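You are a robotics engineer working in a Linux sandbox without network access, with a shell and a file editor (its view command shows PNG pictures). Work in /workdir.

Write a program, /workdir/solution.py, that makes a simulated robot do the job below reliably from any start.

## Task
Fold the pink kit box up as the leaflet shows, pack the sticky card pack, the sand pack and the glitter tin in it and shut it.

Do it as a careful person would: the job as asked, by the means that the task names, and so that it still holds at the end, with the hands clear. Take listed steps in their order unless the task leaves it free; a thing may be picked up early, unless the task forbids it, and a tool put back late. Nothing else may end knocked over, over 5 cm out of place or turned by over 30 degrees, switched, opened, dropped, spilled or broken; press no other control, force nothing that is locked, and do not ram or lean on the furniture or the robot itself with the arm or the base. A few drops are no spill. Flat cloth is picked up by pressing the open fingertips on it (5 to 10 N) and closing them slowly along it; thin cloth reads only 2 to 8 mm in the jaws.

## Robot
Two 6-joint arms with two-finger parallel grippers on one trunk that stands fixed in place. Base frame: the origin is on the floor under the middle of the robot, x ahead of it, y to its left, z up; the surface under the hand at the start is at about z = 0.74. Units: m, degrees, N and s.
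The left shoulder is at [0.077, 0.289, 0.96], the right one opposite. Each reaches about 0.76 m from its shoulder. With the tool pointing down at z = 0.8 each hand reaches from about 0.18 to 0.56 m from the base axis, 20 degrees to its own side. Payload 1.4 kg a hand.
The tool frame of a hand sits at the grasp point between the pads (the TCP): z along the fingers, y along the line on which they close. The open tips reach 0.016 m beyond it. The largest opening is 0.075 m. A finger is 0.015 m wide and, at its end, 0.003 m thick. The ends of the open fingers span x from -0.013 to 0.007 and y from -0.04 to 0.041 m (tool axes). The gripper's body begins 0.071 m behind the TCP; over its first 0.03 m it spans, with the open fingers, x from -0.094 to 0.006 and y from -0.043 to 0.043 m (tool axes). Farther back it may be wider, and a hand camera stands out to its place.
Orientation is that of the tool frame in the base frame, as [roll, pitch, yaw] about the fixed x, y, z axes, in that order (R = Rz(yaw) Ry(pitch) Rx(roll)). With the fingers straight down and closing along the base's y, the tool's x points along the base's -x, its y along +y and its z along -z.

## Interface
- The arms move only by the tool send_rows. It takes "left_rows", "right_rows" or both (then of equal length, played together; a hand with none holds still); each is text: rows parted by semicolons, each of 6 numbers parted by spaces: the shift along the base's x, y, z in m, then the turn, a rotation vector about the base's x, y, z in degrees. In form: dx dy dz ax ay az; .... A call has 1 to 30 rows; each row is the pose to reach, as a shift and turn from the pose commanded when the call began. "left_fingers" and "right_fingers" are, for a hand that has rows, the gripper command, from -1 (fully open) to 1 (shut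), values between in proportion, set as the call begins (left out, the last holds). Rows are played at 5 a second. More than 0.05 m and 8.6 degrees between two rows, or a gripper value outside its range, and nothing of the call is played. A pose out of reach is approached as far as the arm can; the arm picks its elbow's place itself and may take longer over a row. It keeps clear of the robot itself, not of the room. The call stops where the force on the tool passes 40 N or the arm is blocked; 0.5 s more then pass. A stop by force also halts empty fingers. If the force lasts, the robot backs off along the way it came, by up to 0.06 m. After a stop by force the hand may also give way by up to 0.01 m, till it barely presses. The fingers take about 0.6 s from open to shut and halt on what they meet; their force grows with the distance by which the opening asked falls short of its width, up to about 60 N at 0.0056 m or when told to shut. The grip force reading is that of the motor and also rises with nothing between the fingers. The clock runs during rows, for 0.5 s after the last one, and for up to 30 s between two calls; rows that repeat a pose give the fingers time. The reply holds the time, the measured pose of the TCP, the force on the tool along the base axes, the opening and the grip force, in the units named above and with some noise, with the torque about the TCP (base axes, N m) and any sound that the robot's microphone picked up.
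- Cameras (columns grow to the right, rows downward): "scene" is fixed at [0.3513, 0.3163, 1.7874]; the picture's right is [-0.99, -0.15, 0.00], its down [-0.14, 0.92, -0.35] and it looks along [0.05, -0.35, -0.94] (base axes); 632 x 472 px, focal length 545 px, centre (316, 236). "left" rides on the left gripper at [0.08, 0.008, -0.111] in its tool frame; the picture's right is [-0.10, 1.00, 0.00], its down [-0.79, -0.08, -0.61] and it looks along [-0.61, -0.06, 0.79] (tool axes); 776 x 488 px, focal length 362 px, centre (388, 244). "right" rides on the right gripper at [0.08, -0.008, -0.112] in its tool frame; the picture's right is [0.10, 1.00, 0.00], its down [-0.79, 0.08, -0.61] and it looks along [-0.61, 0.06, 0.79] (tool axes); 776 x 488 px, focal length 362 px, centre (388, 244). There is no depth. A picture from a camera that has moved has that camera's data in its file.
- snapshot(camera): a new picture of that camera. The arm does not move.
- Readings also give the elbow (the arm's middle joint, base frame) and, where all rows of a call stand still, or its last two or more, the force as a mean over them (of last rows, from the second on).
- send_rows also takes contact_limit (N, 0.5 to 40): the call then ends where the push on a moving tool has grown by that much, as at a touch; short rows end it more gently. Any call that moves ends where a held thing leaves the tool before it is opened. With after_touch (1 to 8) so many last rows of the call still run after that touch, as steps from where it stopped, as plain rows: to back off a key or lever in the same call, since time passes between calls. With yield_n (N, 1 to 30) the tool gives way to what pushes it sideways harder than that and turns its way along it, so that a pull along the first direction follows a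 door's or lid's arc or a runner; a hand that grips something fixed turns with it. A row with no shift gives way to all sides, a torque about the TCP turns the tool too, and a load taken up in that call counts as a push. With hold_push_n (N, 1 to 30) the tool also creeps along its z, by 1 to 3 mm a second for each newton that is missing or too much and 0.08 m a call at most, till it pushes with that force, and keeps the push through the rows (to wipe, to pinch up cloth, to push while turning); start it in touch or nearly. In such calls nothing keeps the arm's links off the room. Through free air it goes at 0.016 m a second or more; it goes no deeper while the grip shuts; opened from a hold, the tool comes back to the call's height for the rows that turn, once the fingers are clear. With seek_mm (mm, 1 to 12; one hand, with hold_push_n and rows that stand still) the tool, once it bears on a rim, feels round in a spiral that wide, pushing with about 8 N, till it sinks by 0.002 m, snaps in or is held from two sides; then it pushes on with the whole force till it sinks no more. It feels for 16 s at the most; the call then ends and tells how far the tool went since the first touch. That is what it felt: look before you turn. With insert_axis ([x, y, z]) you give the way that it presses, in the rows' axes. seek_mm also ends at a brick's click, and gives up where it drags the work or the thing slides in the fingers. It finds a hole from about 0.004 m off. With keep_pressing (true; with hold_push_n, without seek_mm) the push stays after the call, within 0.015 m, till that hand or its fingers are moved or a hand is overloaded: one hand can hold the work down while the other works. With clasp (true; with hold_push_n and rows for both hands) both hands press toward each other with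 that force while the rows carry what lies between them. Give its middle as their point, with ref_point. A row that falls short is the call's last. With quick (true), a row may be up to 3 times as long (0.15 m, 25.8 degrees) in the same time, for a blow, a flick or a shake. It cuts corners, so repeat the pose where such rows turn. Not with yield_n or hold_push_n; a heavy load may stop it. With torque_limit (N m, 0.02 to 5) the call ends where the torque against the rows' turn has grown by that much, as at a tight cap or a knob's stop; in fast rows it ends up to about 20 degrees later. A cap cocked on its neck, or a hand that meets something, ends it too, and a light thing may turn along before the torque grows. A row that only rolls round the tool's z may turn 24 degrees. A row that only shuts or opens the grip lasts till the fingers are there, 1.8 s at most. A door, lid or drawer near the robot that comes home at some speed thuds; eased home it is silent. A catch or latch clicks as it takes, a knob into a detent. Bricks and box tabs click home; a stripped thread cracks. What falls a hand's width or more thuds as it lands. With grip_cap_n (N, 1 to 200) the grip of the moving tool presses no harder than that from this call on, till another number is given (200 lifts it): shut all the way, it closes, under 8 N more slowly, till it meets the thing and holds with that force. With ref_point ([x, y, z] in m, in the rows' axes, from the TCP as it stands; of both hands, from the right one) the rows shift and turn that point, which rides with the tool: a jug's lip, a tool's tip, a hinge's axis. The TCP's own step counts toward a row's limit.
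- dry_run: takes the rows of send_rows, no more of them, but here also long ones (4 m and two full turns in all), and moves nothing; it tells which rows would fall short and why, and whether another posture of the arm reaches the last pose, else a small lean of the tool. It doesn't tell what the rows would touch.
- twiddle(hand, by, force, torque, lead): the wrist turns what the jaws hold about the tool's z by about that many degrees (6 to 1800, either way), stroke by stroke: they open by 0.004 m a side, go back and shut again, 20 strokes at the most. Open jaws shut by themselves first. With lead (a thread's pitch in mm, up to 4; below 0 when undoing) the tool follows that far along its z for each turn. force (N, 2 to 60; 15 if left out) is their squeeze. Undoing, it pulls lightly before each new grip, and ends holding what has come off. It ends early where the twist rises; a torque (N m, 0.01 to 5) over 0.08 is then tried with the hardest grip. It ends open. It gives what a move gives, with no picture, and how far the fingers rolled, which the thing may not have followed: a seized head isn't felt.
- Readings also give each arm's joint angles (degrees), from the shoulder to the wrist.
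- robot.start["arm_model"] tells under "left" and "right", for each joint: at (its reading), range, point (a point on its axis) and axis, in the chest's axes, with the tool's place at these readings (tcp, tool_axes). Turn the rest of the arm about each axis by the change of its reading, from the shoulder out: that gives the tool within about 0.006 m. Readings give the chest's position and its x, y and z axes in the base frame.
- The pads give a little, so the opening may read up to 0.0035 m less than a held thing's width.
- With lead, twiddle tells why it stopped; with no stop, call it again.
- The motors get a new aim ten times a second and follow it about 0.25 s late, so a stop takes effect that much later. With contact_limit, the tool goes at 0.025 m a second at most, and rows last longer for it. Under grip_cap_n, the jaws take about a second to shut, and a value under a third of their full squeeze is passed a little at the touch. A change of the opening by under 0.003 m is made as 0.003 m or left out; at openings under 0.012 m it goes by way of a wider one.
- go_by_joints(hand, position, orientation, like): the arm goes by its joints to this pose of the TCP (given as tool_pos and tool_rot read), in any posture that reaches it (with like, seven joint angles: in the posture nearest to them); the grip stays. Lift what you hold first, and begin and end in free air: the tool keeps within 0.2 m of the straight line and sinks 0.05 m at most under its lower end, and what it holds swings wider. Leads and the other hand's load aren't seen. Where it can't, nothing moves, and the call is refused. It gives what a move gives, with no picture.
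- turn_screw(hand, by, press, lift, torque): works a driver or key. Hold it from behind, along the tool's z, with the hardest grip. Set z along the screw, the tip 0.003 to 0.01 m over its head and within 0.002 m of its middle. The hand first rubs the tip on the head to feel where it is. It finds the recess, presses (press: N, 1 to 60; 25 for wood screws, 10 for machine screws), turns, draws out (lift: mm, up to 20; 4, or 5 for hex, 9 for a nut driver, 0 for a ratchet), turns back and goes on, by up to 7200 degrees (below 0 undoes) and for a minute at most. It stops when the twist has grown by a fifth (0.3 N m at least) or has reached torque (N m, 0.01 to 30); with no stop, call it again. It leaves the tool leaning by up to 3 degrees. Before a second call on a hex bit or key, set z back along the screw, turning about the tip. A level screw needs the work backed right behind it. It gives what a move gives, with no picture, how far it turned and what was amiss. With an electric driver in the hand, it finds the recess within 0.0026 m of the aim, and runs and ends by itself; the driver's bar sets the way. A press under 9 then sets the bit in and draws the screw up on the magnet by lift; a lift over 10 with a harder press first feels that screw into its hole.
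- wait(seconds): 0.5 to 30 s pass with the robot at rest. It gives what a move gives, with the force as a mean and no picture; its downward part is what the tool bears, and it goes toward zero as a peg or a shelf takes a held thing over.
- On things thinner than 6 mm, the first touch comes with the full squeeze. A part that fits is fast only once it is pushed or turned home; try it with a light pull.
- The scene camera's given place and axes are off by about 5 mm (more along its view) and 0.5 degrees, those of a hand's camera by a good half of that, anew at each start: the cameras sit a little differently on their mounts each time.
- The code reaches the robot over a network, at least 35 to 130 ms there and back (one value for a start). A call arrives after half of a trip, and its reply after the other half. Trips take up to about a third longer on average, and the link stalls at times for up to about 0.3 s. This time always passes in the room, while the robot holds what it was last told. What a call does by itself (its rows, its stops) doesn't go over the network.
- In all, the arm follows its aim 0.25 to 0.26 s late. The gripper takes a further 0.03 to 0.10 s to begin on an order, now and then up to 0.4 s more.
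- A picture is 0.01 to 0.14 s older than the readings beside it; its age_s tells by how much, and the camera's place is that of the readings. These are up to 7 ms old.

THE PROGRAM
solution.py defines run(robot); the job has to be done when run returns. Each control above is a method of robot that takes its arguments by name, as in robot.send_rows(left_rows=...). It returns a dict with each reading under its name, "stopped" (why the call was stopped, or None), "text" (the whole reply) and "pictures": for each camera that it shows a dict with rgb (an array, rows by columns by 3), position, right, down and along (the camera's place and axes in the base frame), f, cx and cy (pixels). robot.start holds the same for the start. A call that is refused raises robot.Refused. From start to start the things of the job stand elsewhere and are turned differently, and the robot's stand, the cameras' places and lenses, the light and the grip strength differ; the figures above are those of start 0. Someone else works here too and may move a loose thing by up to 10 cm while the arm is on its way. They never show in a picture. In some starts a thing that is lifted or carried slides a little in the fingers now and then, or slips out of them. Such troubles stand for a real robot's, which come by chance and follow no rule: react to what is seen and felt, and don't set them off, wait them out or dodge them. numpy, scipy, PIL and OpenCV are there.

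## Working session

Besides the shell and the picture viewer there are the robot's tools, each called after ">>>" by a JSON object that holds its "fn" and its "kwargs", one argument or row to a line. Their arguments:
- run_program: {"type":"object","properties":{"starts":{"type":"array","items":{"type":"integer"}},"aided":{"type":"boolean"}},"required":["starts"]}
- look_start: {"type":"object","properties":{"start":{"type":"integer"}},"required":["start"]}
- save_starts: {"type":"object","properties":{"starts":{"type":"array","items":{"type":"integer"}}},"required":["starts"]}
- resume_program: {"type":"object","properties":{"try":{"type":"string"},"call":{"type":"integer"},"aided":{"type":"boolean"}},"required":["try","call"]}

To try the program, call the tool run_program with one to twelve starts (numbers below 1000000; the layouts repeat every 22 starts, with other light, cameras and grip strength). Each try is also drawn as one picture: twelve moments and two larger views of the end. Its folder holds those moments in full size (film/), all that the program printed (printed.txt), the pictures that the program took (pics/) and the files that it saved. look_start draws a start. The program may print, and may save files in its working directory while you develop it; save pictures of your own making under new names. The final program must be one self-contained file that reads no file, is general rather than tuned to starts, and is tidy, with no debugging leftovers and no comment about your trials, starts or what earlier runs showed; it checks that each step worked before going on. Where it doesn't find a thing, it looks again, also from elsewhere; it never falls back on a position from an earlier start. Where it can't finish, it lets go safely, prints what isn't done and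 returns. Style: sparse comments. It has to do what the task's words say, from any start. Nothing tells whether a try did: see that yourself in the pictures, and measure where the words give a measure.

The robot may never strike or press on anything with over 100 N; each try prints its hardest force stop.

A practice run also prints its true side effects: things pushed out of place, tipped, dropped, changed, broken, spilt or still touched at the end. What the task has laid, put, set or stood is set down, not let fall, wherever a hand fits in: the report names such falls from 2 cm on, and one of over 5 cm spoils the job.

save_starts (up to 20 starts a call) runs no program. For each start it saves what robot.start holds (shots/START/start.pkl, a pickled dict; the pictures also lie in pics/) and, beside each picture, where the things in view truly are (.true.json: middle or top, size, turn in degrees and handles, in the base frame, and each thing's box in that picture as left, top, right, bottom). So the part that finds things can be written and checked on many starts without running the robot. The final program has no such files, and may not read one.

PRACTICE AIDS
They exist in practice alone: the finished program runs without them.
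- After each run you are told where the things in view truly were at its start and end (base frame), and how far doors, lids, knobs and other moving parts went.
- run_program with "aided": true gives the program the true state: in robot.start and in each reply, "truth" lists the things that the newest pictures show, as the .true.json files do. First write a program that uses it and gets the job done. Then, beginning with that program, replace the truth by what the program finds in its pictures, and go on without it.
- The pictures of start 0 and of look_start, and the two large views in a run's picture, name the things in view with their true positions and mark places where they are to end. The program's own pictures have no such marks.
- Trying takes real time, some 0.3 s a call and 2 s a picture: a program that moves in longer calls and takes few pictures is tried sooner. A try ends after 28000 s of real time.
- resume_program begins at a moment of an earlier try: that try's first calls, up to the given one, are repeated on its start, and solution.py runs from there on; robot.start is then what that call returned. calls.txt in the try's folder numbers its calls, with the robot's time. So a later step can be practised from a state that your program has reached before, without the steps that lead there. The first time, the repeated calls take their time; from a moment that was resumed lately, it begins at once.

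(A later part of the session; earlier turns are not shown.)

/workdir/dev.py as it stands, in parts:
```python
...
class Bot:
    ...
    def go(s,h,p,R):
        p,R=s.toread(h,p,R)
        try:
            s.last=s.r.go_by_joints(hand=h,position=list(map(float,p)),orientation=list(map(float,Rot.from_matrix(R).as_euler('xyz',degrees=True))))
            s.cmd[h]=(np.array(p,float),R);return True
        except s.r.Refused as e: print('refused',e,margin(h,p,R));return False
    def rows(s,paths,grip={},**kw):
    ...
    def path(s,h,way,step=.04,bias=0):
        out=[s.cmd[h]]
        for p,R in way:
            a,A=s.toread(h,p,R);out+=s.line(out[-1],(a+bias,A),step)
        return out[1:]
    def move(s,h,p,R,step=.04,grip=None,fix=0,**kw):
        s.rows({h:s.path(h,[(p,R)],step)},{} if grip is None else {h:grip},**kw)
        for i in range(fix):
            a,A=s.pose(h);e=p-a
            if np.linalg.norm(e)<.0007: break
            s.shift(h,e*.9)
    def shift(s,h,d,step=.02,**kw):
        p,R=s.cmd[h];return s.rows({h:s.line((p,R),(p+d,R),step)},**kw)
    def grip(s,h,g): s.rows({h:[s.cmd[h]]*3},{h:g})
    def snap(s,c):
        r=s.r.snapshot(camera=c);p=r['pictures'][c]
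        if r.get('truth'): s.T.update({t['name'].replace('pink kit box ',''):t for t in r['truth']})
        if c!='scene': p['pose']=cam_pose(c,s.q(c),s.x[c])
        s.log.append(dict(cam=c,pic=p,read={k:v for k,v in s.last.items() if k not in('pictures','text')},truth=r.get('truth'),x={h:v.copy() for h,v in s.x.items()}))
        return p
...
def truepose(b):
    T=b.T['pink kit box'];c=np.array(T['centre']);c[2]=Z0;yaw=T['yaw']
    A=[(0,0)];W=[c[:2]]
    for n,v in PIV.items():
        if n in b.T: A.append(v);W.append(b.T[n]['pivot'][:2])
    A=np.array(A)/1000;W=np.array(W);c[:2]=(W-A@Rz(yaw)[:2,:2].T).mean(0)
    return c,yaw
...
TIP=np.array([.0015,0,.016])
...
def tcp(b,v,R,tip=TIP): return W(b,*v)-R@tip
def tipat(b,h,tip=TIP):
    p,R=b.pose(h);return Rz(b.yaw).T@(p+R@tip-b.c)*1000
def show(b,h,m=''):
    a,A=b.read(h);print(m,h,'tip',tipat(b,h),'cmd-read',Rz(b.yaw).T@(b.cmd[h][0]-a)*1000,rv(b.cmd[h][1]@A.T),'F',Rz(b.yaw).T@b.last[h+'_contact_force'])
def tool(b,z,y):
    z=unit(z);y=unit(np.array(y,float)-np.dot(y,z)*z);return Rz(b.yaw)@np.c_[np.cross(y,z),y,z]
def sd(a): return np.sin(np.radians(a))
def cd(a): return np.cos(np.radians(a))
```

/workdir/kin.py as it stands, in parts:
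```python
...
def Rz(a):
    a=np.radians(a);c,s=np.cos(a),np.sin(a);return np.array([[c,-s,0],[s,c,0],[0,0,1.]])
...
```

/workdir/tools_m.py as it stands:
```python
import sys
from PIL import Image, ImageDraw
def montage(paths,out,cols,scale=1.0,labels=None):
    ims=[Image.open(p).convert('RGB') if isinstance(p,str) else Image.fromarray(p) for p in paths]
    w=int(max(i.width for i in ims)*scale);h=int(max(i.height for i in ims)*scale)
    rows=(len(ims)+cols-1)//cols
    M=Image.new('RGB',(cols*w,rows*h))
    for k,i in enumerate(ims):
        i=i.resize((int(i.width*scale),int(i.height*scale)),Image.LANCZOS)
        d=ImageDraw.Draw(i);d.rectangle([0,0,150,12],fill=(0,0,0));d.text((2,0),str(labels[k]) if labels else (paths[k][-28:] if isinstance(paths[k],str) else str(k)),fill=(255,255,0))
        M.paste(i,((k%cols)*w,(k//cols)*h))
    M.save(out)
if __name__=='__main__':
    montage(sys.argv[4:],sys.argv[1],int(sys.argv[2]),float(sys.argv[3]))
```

>>> {"fn": "resume_program", "kwargs": {
  "try": "007_start1",
  "call": 35,
  "aided": true
}}

```text
start 1: the program ran to its end; ended at 75 s after 43 calls; force stops 0; side effects: kit box is still touched; picture: runs/010_start1/film.png
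truly, at the start (base frame, m): pink kit box middle [0.416, -0.038, 0.741], turned -92.0 degrees; sticky card pack middle [0.37, -0.352, 0.748], turned 7.0 degrees; pink kit box inside top [0.417, -0.038, 0.743], turned -92.0 degrees; sand pack middle [0.609, 0.262, 0.749], turned 132.0 degrees; glitter tin middle [0.383, 0.231, 0.749], turned -76.0 degrees; pink kit box right front ear middle [0.319, -0.134, 0.741], turned to -0.0 degrees (shut 90.0, open 0.0); pink kit box right side middle [0.413, -0.137, 0.741], turned to -0.0 degrees (shut 90.0, open 0.0); pink kit box front wall middle [0.324, -0.035, 0.741], turned to -0.0 degrees (shut 90.0, open 0.0); pink kit box right back ear middle [0.504, -0.139, 0.741], turned to 0.0 degrees (shut 90.0, open 0.0); pink kit box wall top middle [0.298, -0.035, 0.741], turned to -0.0 degrees (shut 90.0, open 0.0); pink kit box left front ear middle [0.324, 0.064, 0.741], turned to -0.0 degrees (shut 90.0, open 0.0); pink kit box inner wall middle [0.273, -0.034, 0.741], turned to 0.0 degrees (shut 90.0, open 0.0); pink kit box left side middle [0.419, 0.061, 0.741], turned to -0.0 degrees (shut 90.0, open 0.0); pink kit box back wall middle [0.507, -0.04, 0.741], turned to -0.0 degrees (shut 90.0, open 0.0); pink kit box right lid wing middle [0.594, -0.132, 0.741], turned to 0.0 degrees (shut 90.0, open 0.0); pink kit box left back ear middle [0.51, 0.058, 0.741], turned to 0.0 degrees (shut 90.0, open 0.0)
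truly, at the end (base frame, m): pink kit box middle [0.416, -0.037, 0.741], turned -92.0 degrees; sticky card pack middle [0.37, -0.352, 0.748], turned 7.0 degrees; pink kit box inside top [0.418, -0.037, 0.743], turned -92.0 degrees; sand pack middle [0.609, 0.262, 0.749], turned 132.0 degrees; glitter tin middle [0.383, 0.231, 0.749], turned -76.0 degrees; pink kit box left side middle [0.419, 0.063, 0.741], turned to 0.0 degrees (shut 90.0, open 0.0); pink kit box right side middle [0.413, -0.136, 0.741], turned to 0.0 degrees (shut 90.0, open 0.0); pink kit box left back ear middle [0.51, 0.06, 0.742], turned to 0.0 degrees (shut 90.0, open 0.0); pink kit box back wall middle [0.508, -0.039, 0.741], turned to 0.0 degrees (shut 90.0, open 0.0); pink kit box front wall middle [0.324, -0.034, 0.741], turned to 0.0 degrees (shut 90.0, open 0.0); pink kit box right back ear middle [0.504, -0.138, 0.741], turned to 0.0 degrees (shut 90.0, open 0.0); pink kit box left front ear middle [0.324, 0.065, 0.742], turned to 0.0 degrees (shut 90.0, open 0.0); pink kit box right front ear middle [0.319, -0.133, 0.742], turned to -0.0 degrees (shut 90.0, open 0.0); pink kit box wall top middle [0.298, -0.033, 0.742], turned to -0.0 degrees (shut 90.0, open 0.0); pink kit box inner wall middle [0.273, -0.033, 0.742], turned to -0.0 degrees (shut 90.0, open 0.0); pink kit box left lid wing middle [0.599, 0.047, 0.742], turned to -0.0 degrees (shut 90.0, open 0.0)
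truly, parts that move: pink kit box right front ear turns from 90 (shut) to 0 (open) degrees: -0 at the start, -0 to -0 on the way, -0 at the end; pink kit box right side turns from 90 (shut) to 0 (open) degrees: -0 at the start, -0 to -0 on the way, 0 at the end; pink kit box front wall turns from 90 (shut) to 0 (open) degrees: -0 at the start, -0 to -0 on the way, 0 at the end; pink kit box right back ear turns from 90 (shut) to 0 (open) degrees: 0 at the start, 0 to 0 on the way, 0 at the end; pink kit box wall top turns from 90 (shut) to 0 (open) degrees: -0 at the start, -0 to -0 on the way, -0 at the end; pink kit box left front ear turns from 90 (shut) to 0 (open) degrees: -0 at the start, -0 to -0 on the way, 0 at the end; pink kit box inner wall turns from 90 (shut) to 0 (open) degrees: 0 at the start, 0 to 0 on the way, -0 at the end; pink kit box left side turns from 90 (shut) to 0 (open) degrees: -0 at the start, -0 to -0 on the way, 0 at the end
read [-0.9  0.9 -2. ] [ 0.2 -0.2 -0.2] F [ 0.9 -1.6  6.6]
 right tip [29.4  0.2 -1.4] cmd-read [-0.4  1.6 -4.1] [-0.2 -0.4 -0.3] F [ 3.4 -0.8 11.5]
 left tip [-131.5    1.4    8.8] cmd-read [1.3 0.9 0.3] [-0.3  0.3  0.1] F [-0.7 -4.5  0.9]
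 left tip [-131.8    1.1    7.3] cmd-read [ 1.5  1.2 -0.7] [-0.3  0.1  0.1] F [-1.4 -5.7  2.7]
 left tip [-131.2    1.8    6.2] cmd-read [ 1.   0.5 -2.1] [-0.3  0.4  0.1] F [-1.  -0.1  2.7]
 left tip [-131.2    2.4    3.3] cmd-read [ 0.9 -0.  -1.6] [-0.3  0.4  0.1] F [-1.  -0.9  2.7]
 left tip [-131.2    2.3    1.4] cmd-read [ 0.9  0.1 -2.2] [-0.3  0.4  0.1] F [-1.4 -0.8  3.1]
 left tip [-131.     2.4   -1.2] cmd-read [ 0.7 -0.1 -2.1] [-0.3  0.4  0.1] F [-0.6 -0.1  3.4]
 left tip [-129.7    2.1   -2.1] cmd-read [ 2.   0.2 -1.3] [-0.2  0.3  0.2] F [-1.1 -1.9  1.9]
 left tip [-126.5    1.3   -1.9] cmd-read [ 1.3  0.9 -1.4] [-0.1  0.3  0.2] F [-1.5 -4.1  2.9]
 left tip [-125.4    1.3   -2.1] cmd-read [ 2.7  1.  -1.2] [-0.1  0.3  0.2] F [-3.7 -6.1  3.8]
 left tip [-122.5    0.9   -2.1] cmd-read [ 2.4  1.3 -1.2] [-0.1  0.3  0.2] F [-3.4 -5.8  3.2]
 left tip [-121.2    0.7   -2.3] cmd-read [ 3.6  1.4 -1. ] [-0.2  0.2  0.2] F [-4.7 -5.9  5.1]
 left tip [-120.7    0.4   -2.4] cmd-read [ 5.6  1.7 -1. ] [-0.5  0.   0.3] F [-6.8 -5.7  6.5]
  box [0.416, -0.037, 0.741] -92.0 0 {}
8 left tip [-120.7    0.8   -1. ] cmd-read [6.  1.4 4. ] [-1.1  0.2  0.3] F [-2.4  4.9 -1.8]
  box [0.416, -0.037, 0.741] -92.0 0 {}
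16 left tip [-115.4   -0.     5.1] cmd-read [2.6 2.1 3.9] [-0.6  0.1  0.2] F [-0.7  2.1 -3.2]
  box [0.416, -0.037, 0.741] -92.0 0 {}
24 left tip [-112.2    2.4   10.7] cmd-read [ 2.1 -0.3  4.1] [-0.4  0.6  0.1] F [-0.   0.1 -3.9]
  box [0.416, -0.037, 0.741] -92.0 0 {}
35 left tip [-106.9    1.8   17.9] cmd-read [2.1 0.1 3.6] [-0.3  0.5  0.2] F [-0.1  1.6 -2.9]
  box [0.416, -0.037, 0.741] -92.0 0 {}
45 left tip [-99.5   1.4  22.5] cmd-read [0.7 0.5 3.9] [-0.1  0.5  0.2] F [-0.2  0.5 -3.5]
  box [0.416, -0.037, 0.741] -92.0 0 {}
60 left tip [-89.6   0.9  28.5] cmd-read [1.  0.7 2.3] [0.2 0.4 0.3] F [ 0.1  0.5 -3.2]
  box [0.416, -0.037, 0.741] -92.0 0 {}
75 left tip [-78.7   1.8  32.7] cmd-read [ 0.7 -0.3 -1.2] [0.5 0.6 0.4] F [-1.3 -4.4 -0.5]
  box [0.416, -0.037, 0.741] -92.0 0 {}
90 left tip [-69.1  -1.2  29.7] cmd-read [ 0.5  2.3 -1.2] [ 0.3 -0.1  0.5] F [-2.5 -6.1  1.5]
  box [0.416, -0.037, 0.741] -92.0 0 {}
  box [0.416, -0.037, 0.741] -92.0 0 {}
  box [0.416, -0.037, 0.741] -92.0 0 {}
saved /workdir/tmp/s1.pkl t 74.4
```

```bash
cd /workdir; cat $(ls -d runs/* | tail -1)/printed.txt
```

```text
 right tip [29.7  2.6 11.7] cmd-read [-0.6 -0.8  0.5] [ 0.5  0.1 -0.1] F [-0.1  1.6  0.6]
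 right tip [29.8  1.2  9.8] cmd-read [-0.6  0.6 -0.6] [ 0.5 -0.1 -0.1] F [1.5 0.8 2.7]
 right tip [30.6  1.   7.6] cmd-read [-1.4  0.8 -1.3] [ 0.6 -0.2 -0.1] F [0.6 0.6 2.1]
 right tip [30.1  0.9  4.9] cmd-read [-0.9  0.9 -1.6] [ 0.5 -0.1 -0.1] F [-0.5  0.3  3.4]
 right tip [30.7  1.3  1.7] cmd-read [-1.5  0.5 -1.3] [ 0.5 -0.1 -0.1] F [-0.4 -0.8  2.3]
 right tip [30.   1.  -0.5] cmd-read [-0.9  0.9 -2. ] [ 0.2 -0.2 -0.2] F [ 0.9 -1.6  6.6]
 right tip [29.4  0.2 -1.4] cmd-read [-0.4  1.6 -4.1] [-0.2 -0.4 -0.3] F [ 3.4 -0.8 11.5]
 left tip [-131.5    1.4    8.8] cmd-read [1.3 0.9 0.3] [-0.3  0.3  0.1] F [-0.7 -4.5  0.9]
 left tip [-131.8    1.1    7.3] cmd-read [ 1.5  1.2 -0.7] [-0.3  0.1  0.1] F [-1.4 -5.7  2.7]
 left tip [-131.2    1.8    6.2] cmd-read [ 1.   0.5 -2.1] [-0.3  0.4  0.1] F [-1.  -0.1  2.7]
 left tip [-131.2    2.4    3.3] cmd-read [ 0.9 -0.  -1.6] [-0.3  0.4  0.1] F [-1.  -0.9  2.7]
 left tip [-131.2    2.3    1.4] cmd-read [ 0.9  0.1 -2.2] [-0.3  0.4  0.1] F [-1.4 -0.8  3.1]
 left tip [-131.     2.4   -1.2] cmd-read [ 0.7 -0.1 -2.1] [-0.3  0.4  0.1] F [-0.6 -0.1  3.4]
 left tip [-129.7    2.1   -2.1] cmd-read [ 2.   0.2 -1.3] [-0.2  0.3  0.2] F [-1.1 -1.9  1.9]
 left tip [-126.5    1.3   -1.9] cmd-read [ 1.3  0.9 -1.4] [-0.1  0.3  0.2] F [-1.5 -4.1  2.9]
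 left tip [-125.4    1.3   -2.1] cmd-read [ 2.7  1.  -1.2] [-0.1  0.3  0.2] F [-3.7 -6.1  3.8]
 left tip [-122.5    0.9   -2.1] cmd-read [ 2.4  1.3 -1.2] [-0.1  0.3  0.2] F [-3.4 -5.8  3.2]
 left tip [-121.2    0.7   -2.3] cmd-read [ 3.6  1.4 -1. ] [-0.2  0.2  0.2] F [-4.7 -5.9  5.1]
 left tip [-120.7    0.4   -2.4] cmd-read [ 5.6  1.7 -1. ] [-0.5  0.   0.3] F [-6.8 -5.7  6.5]
  box [0.416, -0.037, 0.741] -92.0 0 {}
8 left tip [-120.7    0.8   -1. ] cmd-read [6.  1.4 4. ] [-1.1  0.2  0.3] F [-2.4  4.9 -1.8]
  box [0.416, -0.037, 0.741] -92.0 0 {}
16 left tip [-115.4   -0.     5.1] cmd-read [2.6 2.1 3.9] [-0.6  0.1  0.2] F [-0.7  2.1 -3.2]
  box [0.416, -0.037, 0.741] -92.0 0 {}
24 left tip [-112.2    2.4   10.7] cmd-read [ 2.1 -0.3  4.1] [-0.4  0.6  0.1] F [-0.   0.1 -3.9]
  box [0.416, -0.037, 0.741] -92.0 0 {}
35 left tip [-106.9    1.8   17.9] cmd-read [2.1 0.1 3.6] [-0.3  0.5  0.2] F [-0.1  1.6 -2.9]
  box [0.416, -0.037, 0.741] -92.0 0 {}
45 left tip [-99.5   1.4  22.5] cmd-read [0.7 0.5 3.9] [-0.1  0.5  0.2] F [-0.2  0.5 -3.5]
  box [0.416, -0.037, 0.741] -92.0 0 {}
60 left tip [-89.6   0.9  28.5] cmd-read [1.  0.7 2.3] [0.2 0.4 0.3] F [ 0.1  0.5 -3.2]
  box [0.416, -0.037, 0.741] -92.0 0 {}
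75 left tip [-78.7   1.8  32.7] cmd-read [ 0.7 -0.3 -1.2] [0.5 0.6 0.4] F [-1.3 -4.4 -0.5]
  box [0.416, -0.037, 0.741] -92.0 0 {}
90 left tip [-69.1  -1.2  29.7] cmd-read [ 0.5  2.3 -1.2] [ 0.3 -0.1  0.5] F [-2.5 -6.1  1.5]
  box [0.416, -0.037, 0.741] -92.0 0 {}
  box [0.416, -0.037, 0.741] -92.0 0 {}
  box [0.416, -0.037, 0.741] -92.0 0 {}
saved /workdir/tmp/s1.pkl t 74.4
```

```bash
cd /workdir; R=$(ls -d runs/* | tail -1); ls $R/pics/*.png; python3 tools_m.py tmp/m.png 2 1 $(ls $R/pics/*_left.png | tail -3) $(ls $R/pics/*_right.png | tail -1)
```

```text
runs/010_start1/pics/068_left.png
runs/010_start1/pics/076_left.png
runs/010_start1/pics/077_scene.png
runs/010_start1/pics/087_left.png
runs/010_start1/pics/088_right.png
runs/010_start1/pics/092_scene.png
```

View /workdir/tmp/m.png

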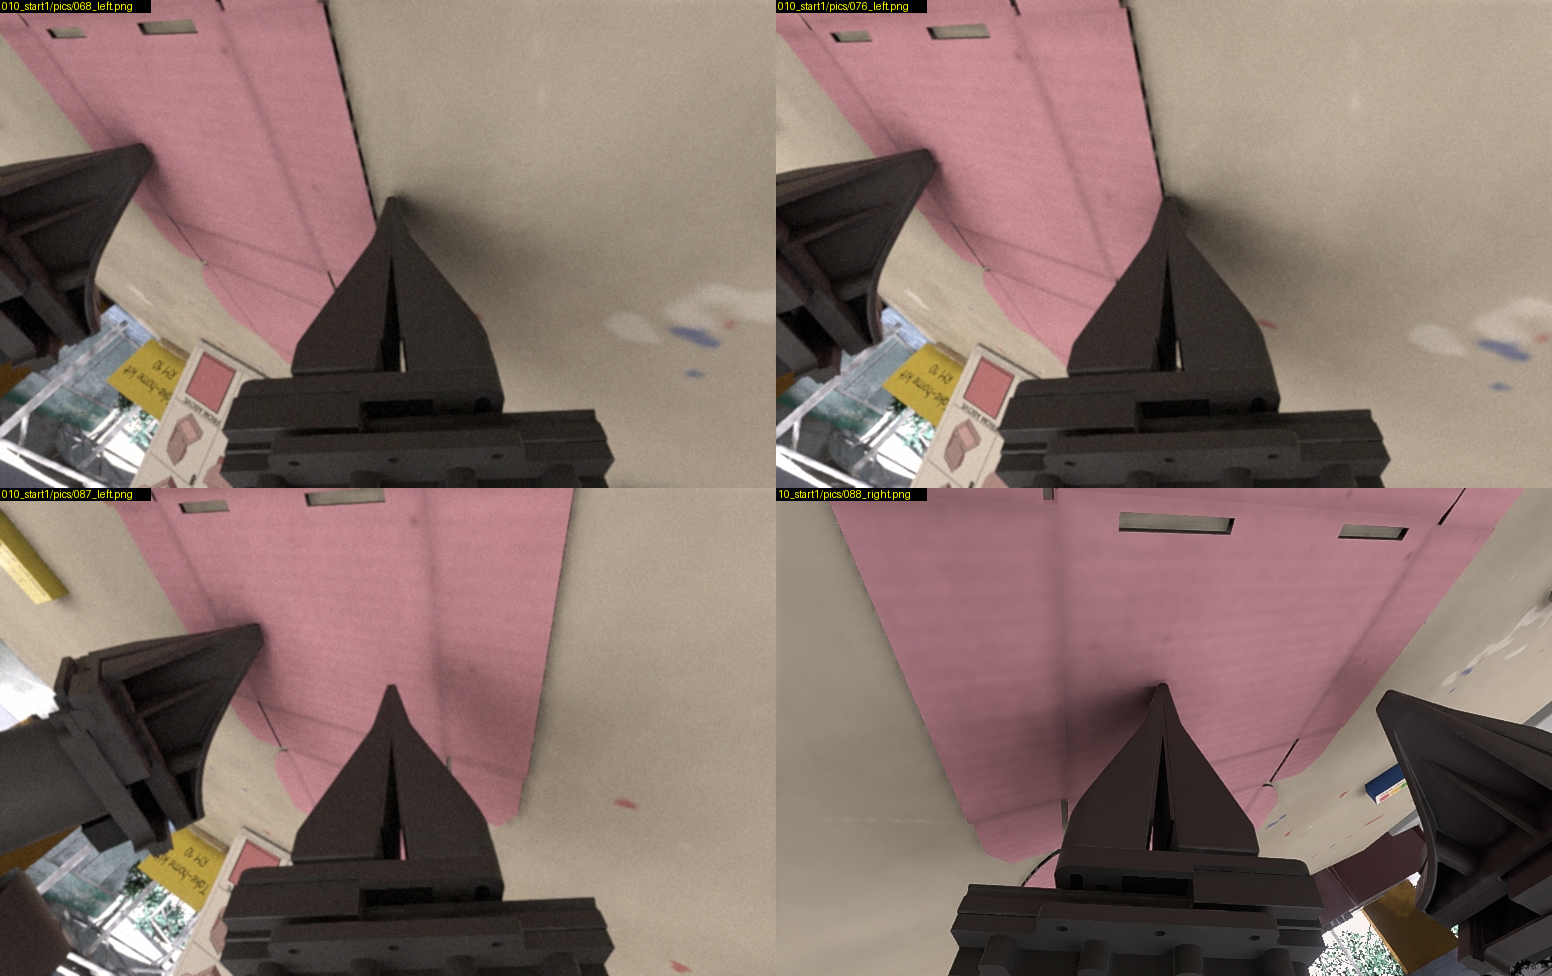

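```bash
cd /workdir; cat >> dev.py <<'E'
import builtins
def quiet():
    import sys;sys.stdout=open('out.txt','w',buffering=1)
def now(b,n):
    for t in b.last['truth']:
        if t['name']=='pink kit box '+n: return t['now']
def boxat(b):
    for t in b.last['truth']:
        if t['name']=='pink kit box': return Rz(b.yaw).T@(np.array(t['centre'])-b.c)*1000,t['yaw']-b.yaw,t['tilt']
def resync(b):
    b.T.update({t['name'].replace('pink kit box ',''):t for t in b.last['truth']});b.c,b.yaw=truepose(b)
def bs(b,h,v,step=.02,**kw): return b.shift(h,Rz(b.yaw)@np.array(v,float)/1000,step,**kw)
E
sed -i 's/^TIP=.*/TIP=np.array([.0015,0,.014])/' dev.py
cat > o.sh <<'E'
#!/bin/bash
R=$(ls -d /workdir/runs/* | tail -1); echo $R; cat $R/out.txt | cut -c1-${1:-250}
E
chmod +x o.sh
cat > solution.py <<'E'
import sys
sys.path.insert(0,'/workdir')
from dev import *
def run(robot):
    quiet();b=Bot(robot,'/workdir/tmp/s0.pkl');b.snap('scene')
    Rr=tool(b,[-sd(25),0.15,-cd(25)],[-1,0,0])
    b.go('right',tcp(b,(50,0,60),Rr),Rr);b.grip('right',1)
    b.move('right',tcp(b,(50,0,10),Rr),Rr,fix=2);bs(b,'right',[0,0,-18],.004);show(b,'right')
    first=True
    for tilt,g,push,mode in [(30,1,14,'y'),(5,1,14,'y'),(55,1,14,'y'),(5,-1,12,'y'),(30,-1,12,'y'),(60,-1,12,'y'),(20,1,12,'x')]:
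        Rl=tool(b,[sd(tilt),0.05,-cd(tilt)],[-1,0,0] if mode=='y' else [0,1,0])
        tip=TIP+[0,.0375*(g<0),0]
        if tilt==5 and g<0: Rl=tool(b,[sd(12),0.05,-cd(12)],[-1,0,0])
        if first: b.go('left',tcp(b,(-135,0,60),Rl,tip),Rl);first=False
        b.move('left',tcp(b,(-135,0,60),Rl,tip),Rl,grip=g)
        b.move('left',tcp(b,(-131,0,8),Rl,tip),Rl,fix=2);bs(b,'left',[0,0,-12],.003)
        print('==',tilt,g,push,mode,tipat(b,'left',tip))
        bs(b,'left',[7+push,0,0],.003);print(tipat(b,'left',tip),Rz(b.yaw).T@b.last['left_contact_force'],now(b,'left side'),boxat(b))
        for k in range(6):
            bs(b,'left',[0,0,4],.002);print('  ',tipat(b,'left',tip),Rz(b.yaw).T@b.last['left_contact_force'],now(b,'left side'))
        bs(b,'left',[-30,0,20]);print(now(b,'left side'),boxat(b));resync(b)
E
```

```text
(no output)
```

>>> {"fn": "resume_program", "kwargs": {
  "try": "007_start1",
  "call": 35,
  "aided": true
}}

```text
start 1: the program ran to its end; ended at 146 s after 99 calls; force stops 0; side effects: kit box is still touched; picture: runs/011_start1/film.png
truly, at the start (base frame, m): pink kit box middle [0.416, -0.038, 0.741], turned -92.0 degrees; sticky card pack middle [0.37, -0.352, 0.748], turned 7.0 degrees; pink kit box inside top [0.417, -0.038, 0.743], turned -92.0 degrees; sand pack middle [0.609, 0.262, 0.749], turned 132.0 degrees; glitter tin middle [0.383, 0.231, 0.749], turned -76.0 degrees; pink kit box right front ear middle [0.319, -0.134, 0.741], turned to -0.0 degrees (shut 90.0, open 0.0); pink kit box right side middle [0.413, -0.137, 0.741], turned to -0.0 degrees (shut 90.0, open 0.0); pink kit box front wall middle [0.324, -0.035, 0.741], turned to -0.0 degrees (shut 90.0, open 0.0); pink kit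 box right back ear middle [0.504, -0.139, 0.741], turned to 0.0 degrees (shut 90.0, open 0.0); pink kit box wall top middle [0.298, -0.035, 0.741], turned to -0.0 degrees (shut 90.0, open 0.0); pink kit box left front ear middle [0.324, 0.064, 0.741], turned to -0.0 degrees (shut 90.0, open 0.0); pink kit box inner wall middle [0.273, -0.034, 0.741], turned to 0.0 degrees (shut 90.0, open 0.0); pink kit box left side middle [0.419, 0.061, 0.741], turned to -0.0 degrees (shut 90.0, open 0.0); pink kit box back wall middle [0.507, -0.04, 0.741], turned to -0.0 degrees (shut 90.0, open 0.0); pink kit box right lid wing middle [0.594, -0.132, 0.741], turned to 0.0 degrees (shut 90.0, open 0.0); pink kit box left back ear middle [0.51, 0.058, 0.741], turned to 0.0 degrees (shut 90.0, open 0.0)
truly, at the end (base frame, m): pink kit box middle [0.418, -0.033, 0.741], turned -91.0 degrees; sticky card pack middle [0.37, -0.352, 0.748], turned 7.0 degrees; pink kit box inside top [0.419, -0.033, 0.743], turned -91.0 degrees; sand pack middle [0.609, 0.262, 0.749], turned 132.0 degrees; glitter tin middle [0.383, 0.231, 0.749], turned -76.0 degrees; pink kit box right side middle [0.416, -0.132, 0.742], turned to 0.0 degrees (shut 90.0, open 0.0); pink kit box left side middle [0.42, 0.066, 0.741], turned to -0.0 degrees (shut 90.0, open 0.0); pink kit box right front ear middle [0.321, -0.13, 0.742], turned to 0.0 degrees (shut 90.0, open 0.0); pink kit box right back ear middle [0.507, -0.134, 0.742], turned to 0.0 degrees (shut 90.0, open 0.0); pink kit box front wall middle [0.326, -0.031, 0.742], turned to 0.0 degrees (shut 90.0, open 0.0); pink kit box left back ear middle [0.511, 0.064, 0.742], turned to 0.0 degrees (shut 90.0, open 0.0); pink kit box back wall middle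 [0.509, -0.035, 0.742], turned to 0.0 degrees (shut 90.0, open 0.0); pink kit box left front ear middle [0.325, 0.068, 0.742], turned to 0.0 degrees (shut 90.0, open 0.0); pink kit box wall top middle [0.3, -0.031, 0.742], turned to -0.0 degrees (shut 90.0, open 0.0); pink kit box inner wall middle [0.274, -0.03, 0.742], turned to -0.0 degrees (shut 90.0, open 0.0); pink kit box right lid wing middle [0.597, -0.125, 0.742], turned to 0.0 degrees (shut 90.0, open 0.0)
truly, parts that move: pink kit box right front ear turns from 90 (shut) to 0 (open) degrees: -0 at the start, -0 to -0 on the way, 0 at the end; pink kit box right side turns from 90 (shut) to 0 (open) degrees: -0 at the start, -0 to -0 on the way, 0 at the end; pink kit box front wall turns from 90 (shut) to 0 (open) degrees: -0 at the start, -0 to -0 on the way, 0 at the end; pink kit box right back ear turns from 90 (shut) to 0 (open) degrees: 0 at the start, 0 to 0 on the way, 0 at the end; pink kit box wall top turns from 90 (shut) to 0 (open) degrees: -0 at the start, -0 to -0 on the way, -0 at the end; pink kit box left front ear turns from 90 (shut) to 0 (open) degrees: -0 at the start, -0 to -0 on the way, 0 at the end; pink kit box inner wall turns from 90 (shut) to 0 (open) degrees: 0 at the start, 0 to 0 on the way, -0 at the end; pink kit box left side turns from 90 (shut) to 0 (open) degrees: -0 at the start, -0 to 5.6 on the way, -0 at the end
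```

```bash
/workdir/o.sh
```

```text
/workdir/runs/011_start1
 right tip [47.2 -1.4 -0.8] cmd-read [ 1.3  2.1 -7.5] [-1.1 -0.7 -0.1] F [ 8.2 -3.6 20.4]
== 30 1 14 y [-130.2    0.3   -1.3]
[-124.7   -0.9   -1.6] [-16.4   0.5  19. ] 0.0 (array([-5. ,  0.8,  1. ]), 0.0, 0)
   [-123.6   -0.3   -1. ] [-14.4   0.4  13.1] -0.0
   [-124.     0.    -0.2] [-10.8   5.4   6.6] -0.0
   [-124.2    0.4    0.1] [-7.7  6.7  1.5] -0.0
   [-124.     0.2    0.9] [-6.2  7.5 -1.7] -0.0
   [-111.9   -1.2    8.4] [-0.1  0.4 -3. ] -0.0
   [-109.5    1.9   14.7] [ 1.3  3.3 -2.8] -0.0
-0.0 (array([-5. ,  0.8,  1. ]), 1.0, 0)
== 5 1 14 y [-130.7    0.1   -1.3]
[-127.2   -1.3   -1.8] [-9.1 -5.1 10.5] -0.0 (array([0.2, 0. , 1. ]), 0.0, 0)
   [-127.4   -0.9   -0.8] [-3.3  8.   7.5] -0.0
   [-120.4    0.1    0.1] [-2.3  2.  -0.4] -0.0
   [-120.5   -0.     2.1] [-1.   8.4 -3.7] 2.0
   [-120.4    0.2    4.5] [-2.   1.8 -6. ] 4.8
   [-112.6    0.3   11. ] [ 0.6  0.9 -3.1] 0.7
   [-111.     1.6   14.3] [-0.1  0.5 -4. ] 0.7
0.7 (array([-0.8, -0. ,  1. ]), 0.0, 0)
== 55 1 14 y [-130.8   -0.5   -0.9]
[-116.8   -1.5   -0.8] [-19.5   3.6   7.4] -0.0 (array([1.6, 0. , 1. ]), 0.0, 0)
   [-116.6   -1.    -0.3] [-17.4   3.8   4.6] -0.0
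   [-117.2   -0.6    0.1] [-13.5   3.4  -0.6] -0.0
   [-117.6   -0.1    0.7] [-10.3   5.3  -2.8] -0.0
   [-117.7    0.2    2.7] [-7.9  4.9 -5.1] 1.2
   [-117.5    0.2    5.9] [-8.4  5.5 -5.7] 5.6
   [-112.    -0.8   15.8] [-1.2  3.  -4. ] -0.0
-0.0 (array([1.6, 0. , 1. ]), 0.0, 0)
== 5 -1 12 y [-131.5    0.2   -1. ]
[-128.3   -0.8   -1.2] [-8.3 -5.7 11.2] -0.0 (array([-0.6, -0. ,  1. ]), 0.0, 0)
   [-127.3   -0.7   -0.5] [-6.1 -2.6  4.8] -0.0
   [-119.1   -1.1    0.5] [-2.7 -1.5 -0.7] 0.0
   [-119.2   -0.6    1.2] [-1.4  1.6 -4.5] 0.2
   [-115.3   -1.     6.1] [ 0.9  0.6 -3.3] 1.2
   [-112.9    1.3   11.4] [ 2.8  7.2 -2.3] 1.2
   [-112.8    1.1   15.4] [ 3.4  6.3 -3.6] 1.2
1.2 (array([-0.6, -0. ,  1. ]), 0.0, 0)
== 30 -1 12 y [-130.6   -1.    -0.9]
[-127.9   -2.2   -1.3] [-13.5  -2.2  18.4] 1.2 (array([0.4, 0. , 1. ]), 0.0, 0)
   [-127.8   -1.9   -0.7] [-11.6   0.9  15.8] 1.2
   [-119.3   -1.     0.3] [-3.2 -2.5  2.6] 0.8
   [-119.2   -0.8    1. ] [-2.1  2.3 -2.6] 0.7
   [-118.8   -1.     4.5] [-0.8  4.3 -3.4] 1.2
   [-112.5   -0.5    9.7] [-0.3  1.3 -4.3] 1.1
   [-112.9    0.4   14.1] [-0.2 -0.3 -3.1] 1.1
1.1 (array([-0.6, -0. ,  1. ]), 0.0, 0)
== 60 -1 12 y [-129.8   -0.4   -0.4]
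[-116.7    0.3   -0.2] [-15.4  -0.1   9.3] 0.8 (array([ 1.6, -0.2,  1. ]), 0.0, 0)
   [-116.3    0.6    0.4] [-13.7   4.    5.8] 0.8
   [-116.8    1.1    1. ] [-9.2  5.   0.1] 0.8
   [-117.4    1.9    1.5] [-6.8  4.9 -2.6] 0.8
   [-117.3    2.8    3.6] [-5.9  3.8 -4. ] 0.8
   [-117.     3.1    7.3] [-5.2  4.  -5.7] 5.6
   [-112.     1.3   15. ] [-1.4  5.2 -4.5] 0.2
0.2 (array([1.6, 0.8, 1. ]), 0.0, 0)
== 20 1 12 x [-130.7    1.5   -0.6]
[-126.8    0.    -1.1] [-7.6 -3.7 14. ] 0.2 (array([-0.6,  0.2,  1. ]), 0.0, 0)
   [-126.7    0.3   -0.3] [-6.5 -4.3  9.2] 0.2
   [-123.2    0.7    0.8] [-4.  -2.7  0.8] -0.0
   [-118.1    0.2    2.9] [ 1.   4.8 -2.7] -0.0
   [-114.4    1.1    6.6] [-0.4  1.1 -3.4] -0.0
   [-113.     2.9   10.9] [ 0.5  3.3 -3. ] -0.0
   [-112.7    2.7   14.6] [-0.7  1.  -3. ] -0.0
-0.0 (array([-0.6,  0.2,  1. ]), 0.0, 0)
```

```bash
cd /workdir; cat >> dev.py <<'E'
def rel(b,h,pts,grip=None,**kw):
    p,R=b.cmd[h];return b.rows({h:[(p+Rz(b.yaw)@np.array(v,float)/1000,R) for v in pts]},{} if grip is None else {h:grip},**kw)
def F(b,h): return Rz(b.yaw).T@b.last[h+'_contact_force']
E
cat > solution.py <<'E'
import sys
sys.path.insert(0,'/workdir')
from dev import *
def run(robot):
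    quiet();b=Bot(robot,'/workdir/tmp/s0.pkl');b.snap('scene')
    Rr=tool(b,[-sd(15),0.15,-cd(15)],[-1,0,0])
    b.go('right',tcp(b,(50,0,60),Rr),Rr);b.grip('right',1)
    b.move('right',tcp(b,(50,0,10),Rr),Rr,fix=2);bs(b,'right',[0,0,-18],.004);show(b,'right')
    first=True
    for tilt,g,push,n in [(8,1,6,3),(8,1,10,3),(18,1,8,3),(18,-1,8,3),(30,-1,8,3),(45,-1,8,3),(30,-1,13,3),(30,-1,8,8)]:
        Rl=tool(b,[sd(tilt),0.05,-cd(tilt)],[-1,0,0])
        tip=TIP+[0,.0375*(g<0),0]
        if first: b.go('left',tcp(b,(-135,0,60),Rl,tip),Rl);first=False
        b.move('left',tcp(b,(-135,0,60),Rl,tip),Rl,grip=g)
        b.move('left',tcp(b,(-127,0,8),Rl,tip),Rl,fix=2);bs(b,'left',[0,0,-11],.003);bs(b,'left',[0,0,2])
        print('==',tilt,g,push,tipat(b,'left',tip),F(b,'left'))
        bs(b,'left',[7+push,0,0],.003);print(tipat(b,'left',tip),F(b,'left'),now(b,'left side'),boxat(b))
        arc=lambda a:np.array([45-45*cd(a),0,45*sd(a)+3])
        rel(b,'left',[arc(a) for a in np.linspace(0,20,n+1)[1:]]);print('  ',tipat(b,'left',tip),F(b,'left'),now(b,'left side'))
        rel(b,'left',[arc(a)-arc(20) for a in np.linspace(20,40,n+1)[1:]]);print('  ',tipat(b,'left',tip),F(b,'left'),now(b,'left side'))
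        bs(b,'left',[-30,0,0]);print(now(b,'left side'),boxat(b));resync(b)
        if now(b,'left side')>2:
            b.last=robot.wait(seconds=5);print(now(b,'left side'))
            b.move('left',tcp(b,(-135,0,70),Rl,tip),Rl);b.move('left',tcp(b,(-100,0,60),Rl,tip),Rl);b.move('left',tcp(b,(-110,0,0),Rl,tip),Rl,step=.01);print(now(b,'left side'));bs(b,'left',[0,0,50]);print(now(b,'left side'));resync(b)
E
```

```text
(no output)
```

>>> {"fn": "resume_program", "kwargs": {
  "try": "007_start1",
  "call": 35,
  "aided": true
}}

```text
start 1: the program ran to its end; ended at 132 s after 88 calls; force stops 0; side effects: kit box is still touched; picture: runs/012_start1/film.png
truly, at the start (base frame, m): pink kit box middle [0.416, -0.038, 0.741], turned -92.0 degrees; sticky card pack middle [0.37, -0.352, 0.748], turned 7.0 degrees; pink kit box inside top [0.417, -0.038, 0.743], turned -92.0 degrees; sand pack middle [0.609, 0.262, 0.749], turned 132.0 degrees; glitter tin middle [0.383, 0.231, 0.749], turned -76.0 degrees; pink kit box right front ear middle [0.319, -0.134, 0.741], turned to -0.0 degrees (shut 90.0, open 0.0); pink kit box right side middle [0.413, -0.137, 0.741], turned to -0.0 degrees (shut 90.0, open 0.0); pink kit box front wall middle [0.324, -0.035, 0.741], turned to -0.0 degrees (shut 90.0, open 0.0); pink kit box right back ear middle [0.504, -0.139, 0.741], turned to 0.0 degrees (shut 90.0, open 0.0); pink kit box wall top middle [0.298, -0.035, 0.741], turned to -0.0 degrees (shut 90.0, open 0.0); pink kit box left front ear middle [0.324, 0.064, 0.741], turned to -0.0 degrees (shut 90.0, open 0.0); pink kit box inner wall middle [0.273, -0.034, 0.741], turned to 0.0 degrees (shut 90.0, open 0.0); pink kit box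 left side middle [0.419, 0.061, 0.741], turned to -0.0 degrees (shut 90.0, open 0.0); pink kit box back wall middle [0.507, -0.04, 0.741], turned to -0.0 degrees (shut 90.0, open 0.0); pink kit box right lid wing middle [0.594, -0.132, 0.741], turned to 0.0 degrees (shut 90.0, open 0.0); pink kit box left back ear middle [0.51, 0.058, 0.741], turned to 0.0 degrees (shut 90.0, open 0.0)
truly, at the end (base frame, m): pink kit box middle [0.416, -0.035, 0.741], turned -91.0 degrees; sticky card pack middle [0.37, -0.352, 0.748], turned 7.0 degrees; pink kit box inside top [0.417, -0.035, 0.743], turned -91.0 degrees; sand pack middle [0.609, 0.262, 0.749], turned 132.0 degrees; glitter tin middle [0.383, 0.231, 0.749], turned -76.0 degrees; pink kit box right side middle [0.414, -0.134, 0.742], turned to 0.0 degrees (shut 90.0, open 0.0); pink kit box left side middle [0.418, 0.064, 0.742], turned to 1.2 degrees (shut 90.0, open 0.0); pink kit box right back ear middle [0.505, -0.136, 0.742], turned to 0.0 degrees (shut 90.0, open 0.0); pink kit box right front ear middle [0.32, -0.132, 0.742], turned to -0.0 degrees (shut 90.0, open 0.0); pink kit box left back ear middle [0.509, 0.062, 0.742], turned to 0.0 degrees (shut 90.0, open 0.0); pink kit box front wall middle [0.324, -0.033, 0.742], turned to 0.0 degrees (shut 90.0, open 0.0); pink kit box back wall middle [0.508, -0.037, 0.741], turned to 0.0 degrees (shut 90.0, open 0.0); pink kit box left front ear middle [0.323, 0.066, 0.742], turned to 0.0 degrees (shut 90.0, open 0.0); pink kit box wall top middle [0.298, -0.033, 0.742], turned to -0.0 degrees (shut 90.0, open 0.0); pink kit box inner wall middle [0.273, -0.032, 0.742], turned to -0.0 degrees (shut 90.0, open 0.0); pink kit box right lid wing middle [0.595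, -0.127, 0.742], turned to 0.0 degrees (shut 90.0, open 0.0)
truly, parts that move: pink kit box right front ear turns from 90 (shut) to 0 (open) degrees: -0 at the start, -0 to -0 on the way, -0 at the end; pink kit box right side turns from 90 (shut) to 0 (open) degrees: -0 at the start, -0 to -0 on the way, 0 at the end; pink kit box front wall turns from 90 (shut) to 0 (open) degrees: -0 at the start, -0 to -0 on the way, 0 at the end; pink kit box right back ear turns from 90 (shut) to 0 (open) degrees: 0 at the start, 0 to 0 on the way, 0 at the end; pink kit box wall top turns from 90 (shut) to 0 (open) degrees: -0 at the start, -0 to -0 on the way, -0 at the end; pink kit box left front ear turns from 90 (shut) to 0 (open) degrees: -0 at the start, -0 to -0 on the way, 0 at the end; pink kit box inner wall turns from 90 (shut) to 0 (open) degrees: 0 at the start, 0 to 0 on the way, -0 at the end; pink kit box left side turns from 90 (shut) to 0 (open) degrees: -0 at the start, -0 to 1.2 on the way, 1.2 at the end
```

```bash
/workdir/o.sh
```

```text
/workdir/runs/012_start1
 right tip [49.5 -1.5 -0.8] cmd-read [-0.5  2.7 -7.1] [-0.1 -0.8 -0.5] F [ 3.9 -1.4 18. ]
== 8 1 6 [-126.9    1.    -1.1] [ 0.1 -0.6  5.3]
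[-124.6    0.    -1.2] [-8.  -5.8  6.8] 0.0 (array([0., 0., 1.]), 0.0, 0)
   [-112.2    2.5   10.8] [ 0.2  1.2 -3.2] -0.0
   [-102.8    1.1   24.1] [-0.9  0.1 -4.3] -0.0
-0.0 (array([-1., -0.,  1.]), 0.0, 0)
== 8 1 10 [-127.1    0.6   -0.7] [0.6 3.4 4.4]
[-120.     0.1   -0.9] [-7.8 -6.2  6.4] -0.0 (array([-0.4, -0. ,  1. ]), 1.0, 0)
   [-108.2   -0.5   11.7] [-0.2  0.9 -3.9] 0.0
   [-99.6   1.8  23.8] [ 0.3  1.9 -4.3] 0.0
0.0 (array([-0.4, -0. ,  1. ]), 1.0, 0)
== 18 1 8 [-126.4    1.5   -0.9] [-2.8 -5.   5.4]
[-120.4    0.6   -0.8] [-7.8 -4.3  6.7] -0.0 (array([-0.2, -0. ,  1. ]), 0.0, 0)
   [-109.8    0.4   12. ] [-0.3  1.  -3.6] 0.9
   [-100.7    1.6   25. ] [-0.3  0.8 -3.5] 0.9
0.9 (array([-0.2, -0. ,  1. ]), 0.0, 0)
== 18 -1 8 [-126.8    1.4   -0.4] [-2.5 -3.9  5.5]
[-122.2    0.1   -0.4] [-6.6 -6.8  5.6] 0.9 (array([-0.6, -0. ,  1. ]), 0.0, 0)
   [-112.     1.    11.4] [ 1.   0.1 -2. ] 0.9
   [-102.     3.9   25. ] [-0.1  0.5 -3.4] 0.9
0.9 (array([-0.6, -0. ,  1. ]), 0.0, 0)
== 30 -1 8 [-126.9    1.7   -0.3] [-2.2 -0.9  6.6]
[-124.3    0.5   -0.7] [-9.8 -4.9 12.5] 0.9 (array([-0.4, -0. ,  1. ]), 0.0, 0)
   [-110.5    0.9   10.3] [-0.2  0.9 -2.9] 0.6
   [-100.5    3.2   24.7] [-0.8  0.6 -3.9] 0.6
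0.6 (array([-0.4, -0. ,  1. ]), 0.0, 0)
== 45 -1 8 [-126.9   -0.4   -0.2] [-1.7  3.4  3.8]
[-118.9   -1.5   -0.3] [-10.6  -1.    9.8] 0.5 (array([-0.4,  0.2,  1. ]), 0.0, 0)
   [-110.7   -1.3   12.2] [ 0.1  3.7 -2.9] -0.0
   [-101.6    1.5   26.5] [-0.   1.1 -4.3] -0.0
-0.0 (array([-0.4,  0.2,  1. ]), 0.0, 0)
== 30 -1 13 [-127.3   -0.    -0.4] [-1.3 -5.6  5.3]
[-120.8   -1.3   -0.5] [-9.4 -2.5 11. ] -0.0 (array([0.4, 0.2, 1. ]), 0.0, 0)
   [-109.2   -1.4   11.4] [ 0.2  0.6 -2.8] 0.8
   [-98.6   1.2  25.5] [-0.4  0.2 -3.9] 0.8
0.8 (array([-0.6,  0.2,  1. ]), 0.0, 0)
== 30 -1 8 [-126.5    0.5   -0.3] [-2.7 -6.4  6. ]
[-121.5   -0.3   -0.4] [-9.  -4.8 10.7] 0.8 (array([-0.4,  0.2,  1. ]), 0.0, 0)
   [-109.    -0.1   12.3] [-0.5  0.4 -4. ] 1.2
   [-101.2    0.5   26.5] [-0.7  0.6 -3.3] 1.2
1.2 (array([-0.4,  0.2,  1. ]), 0.0, 0)
```

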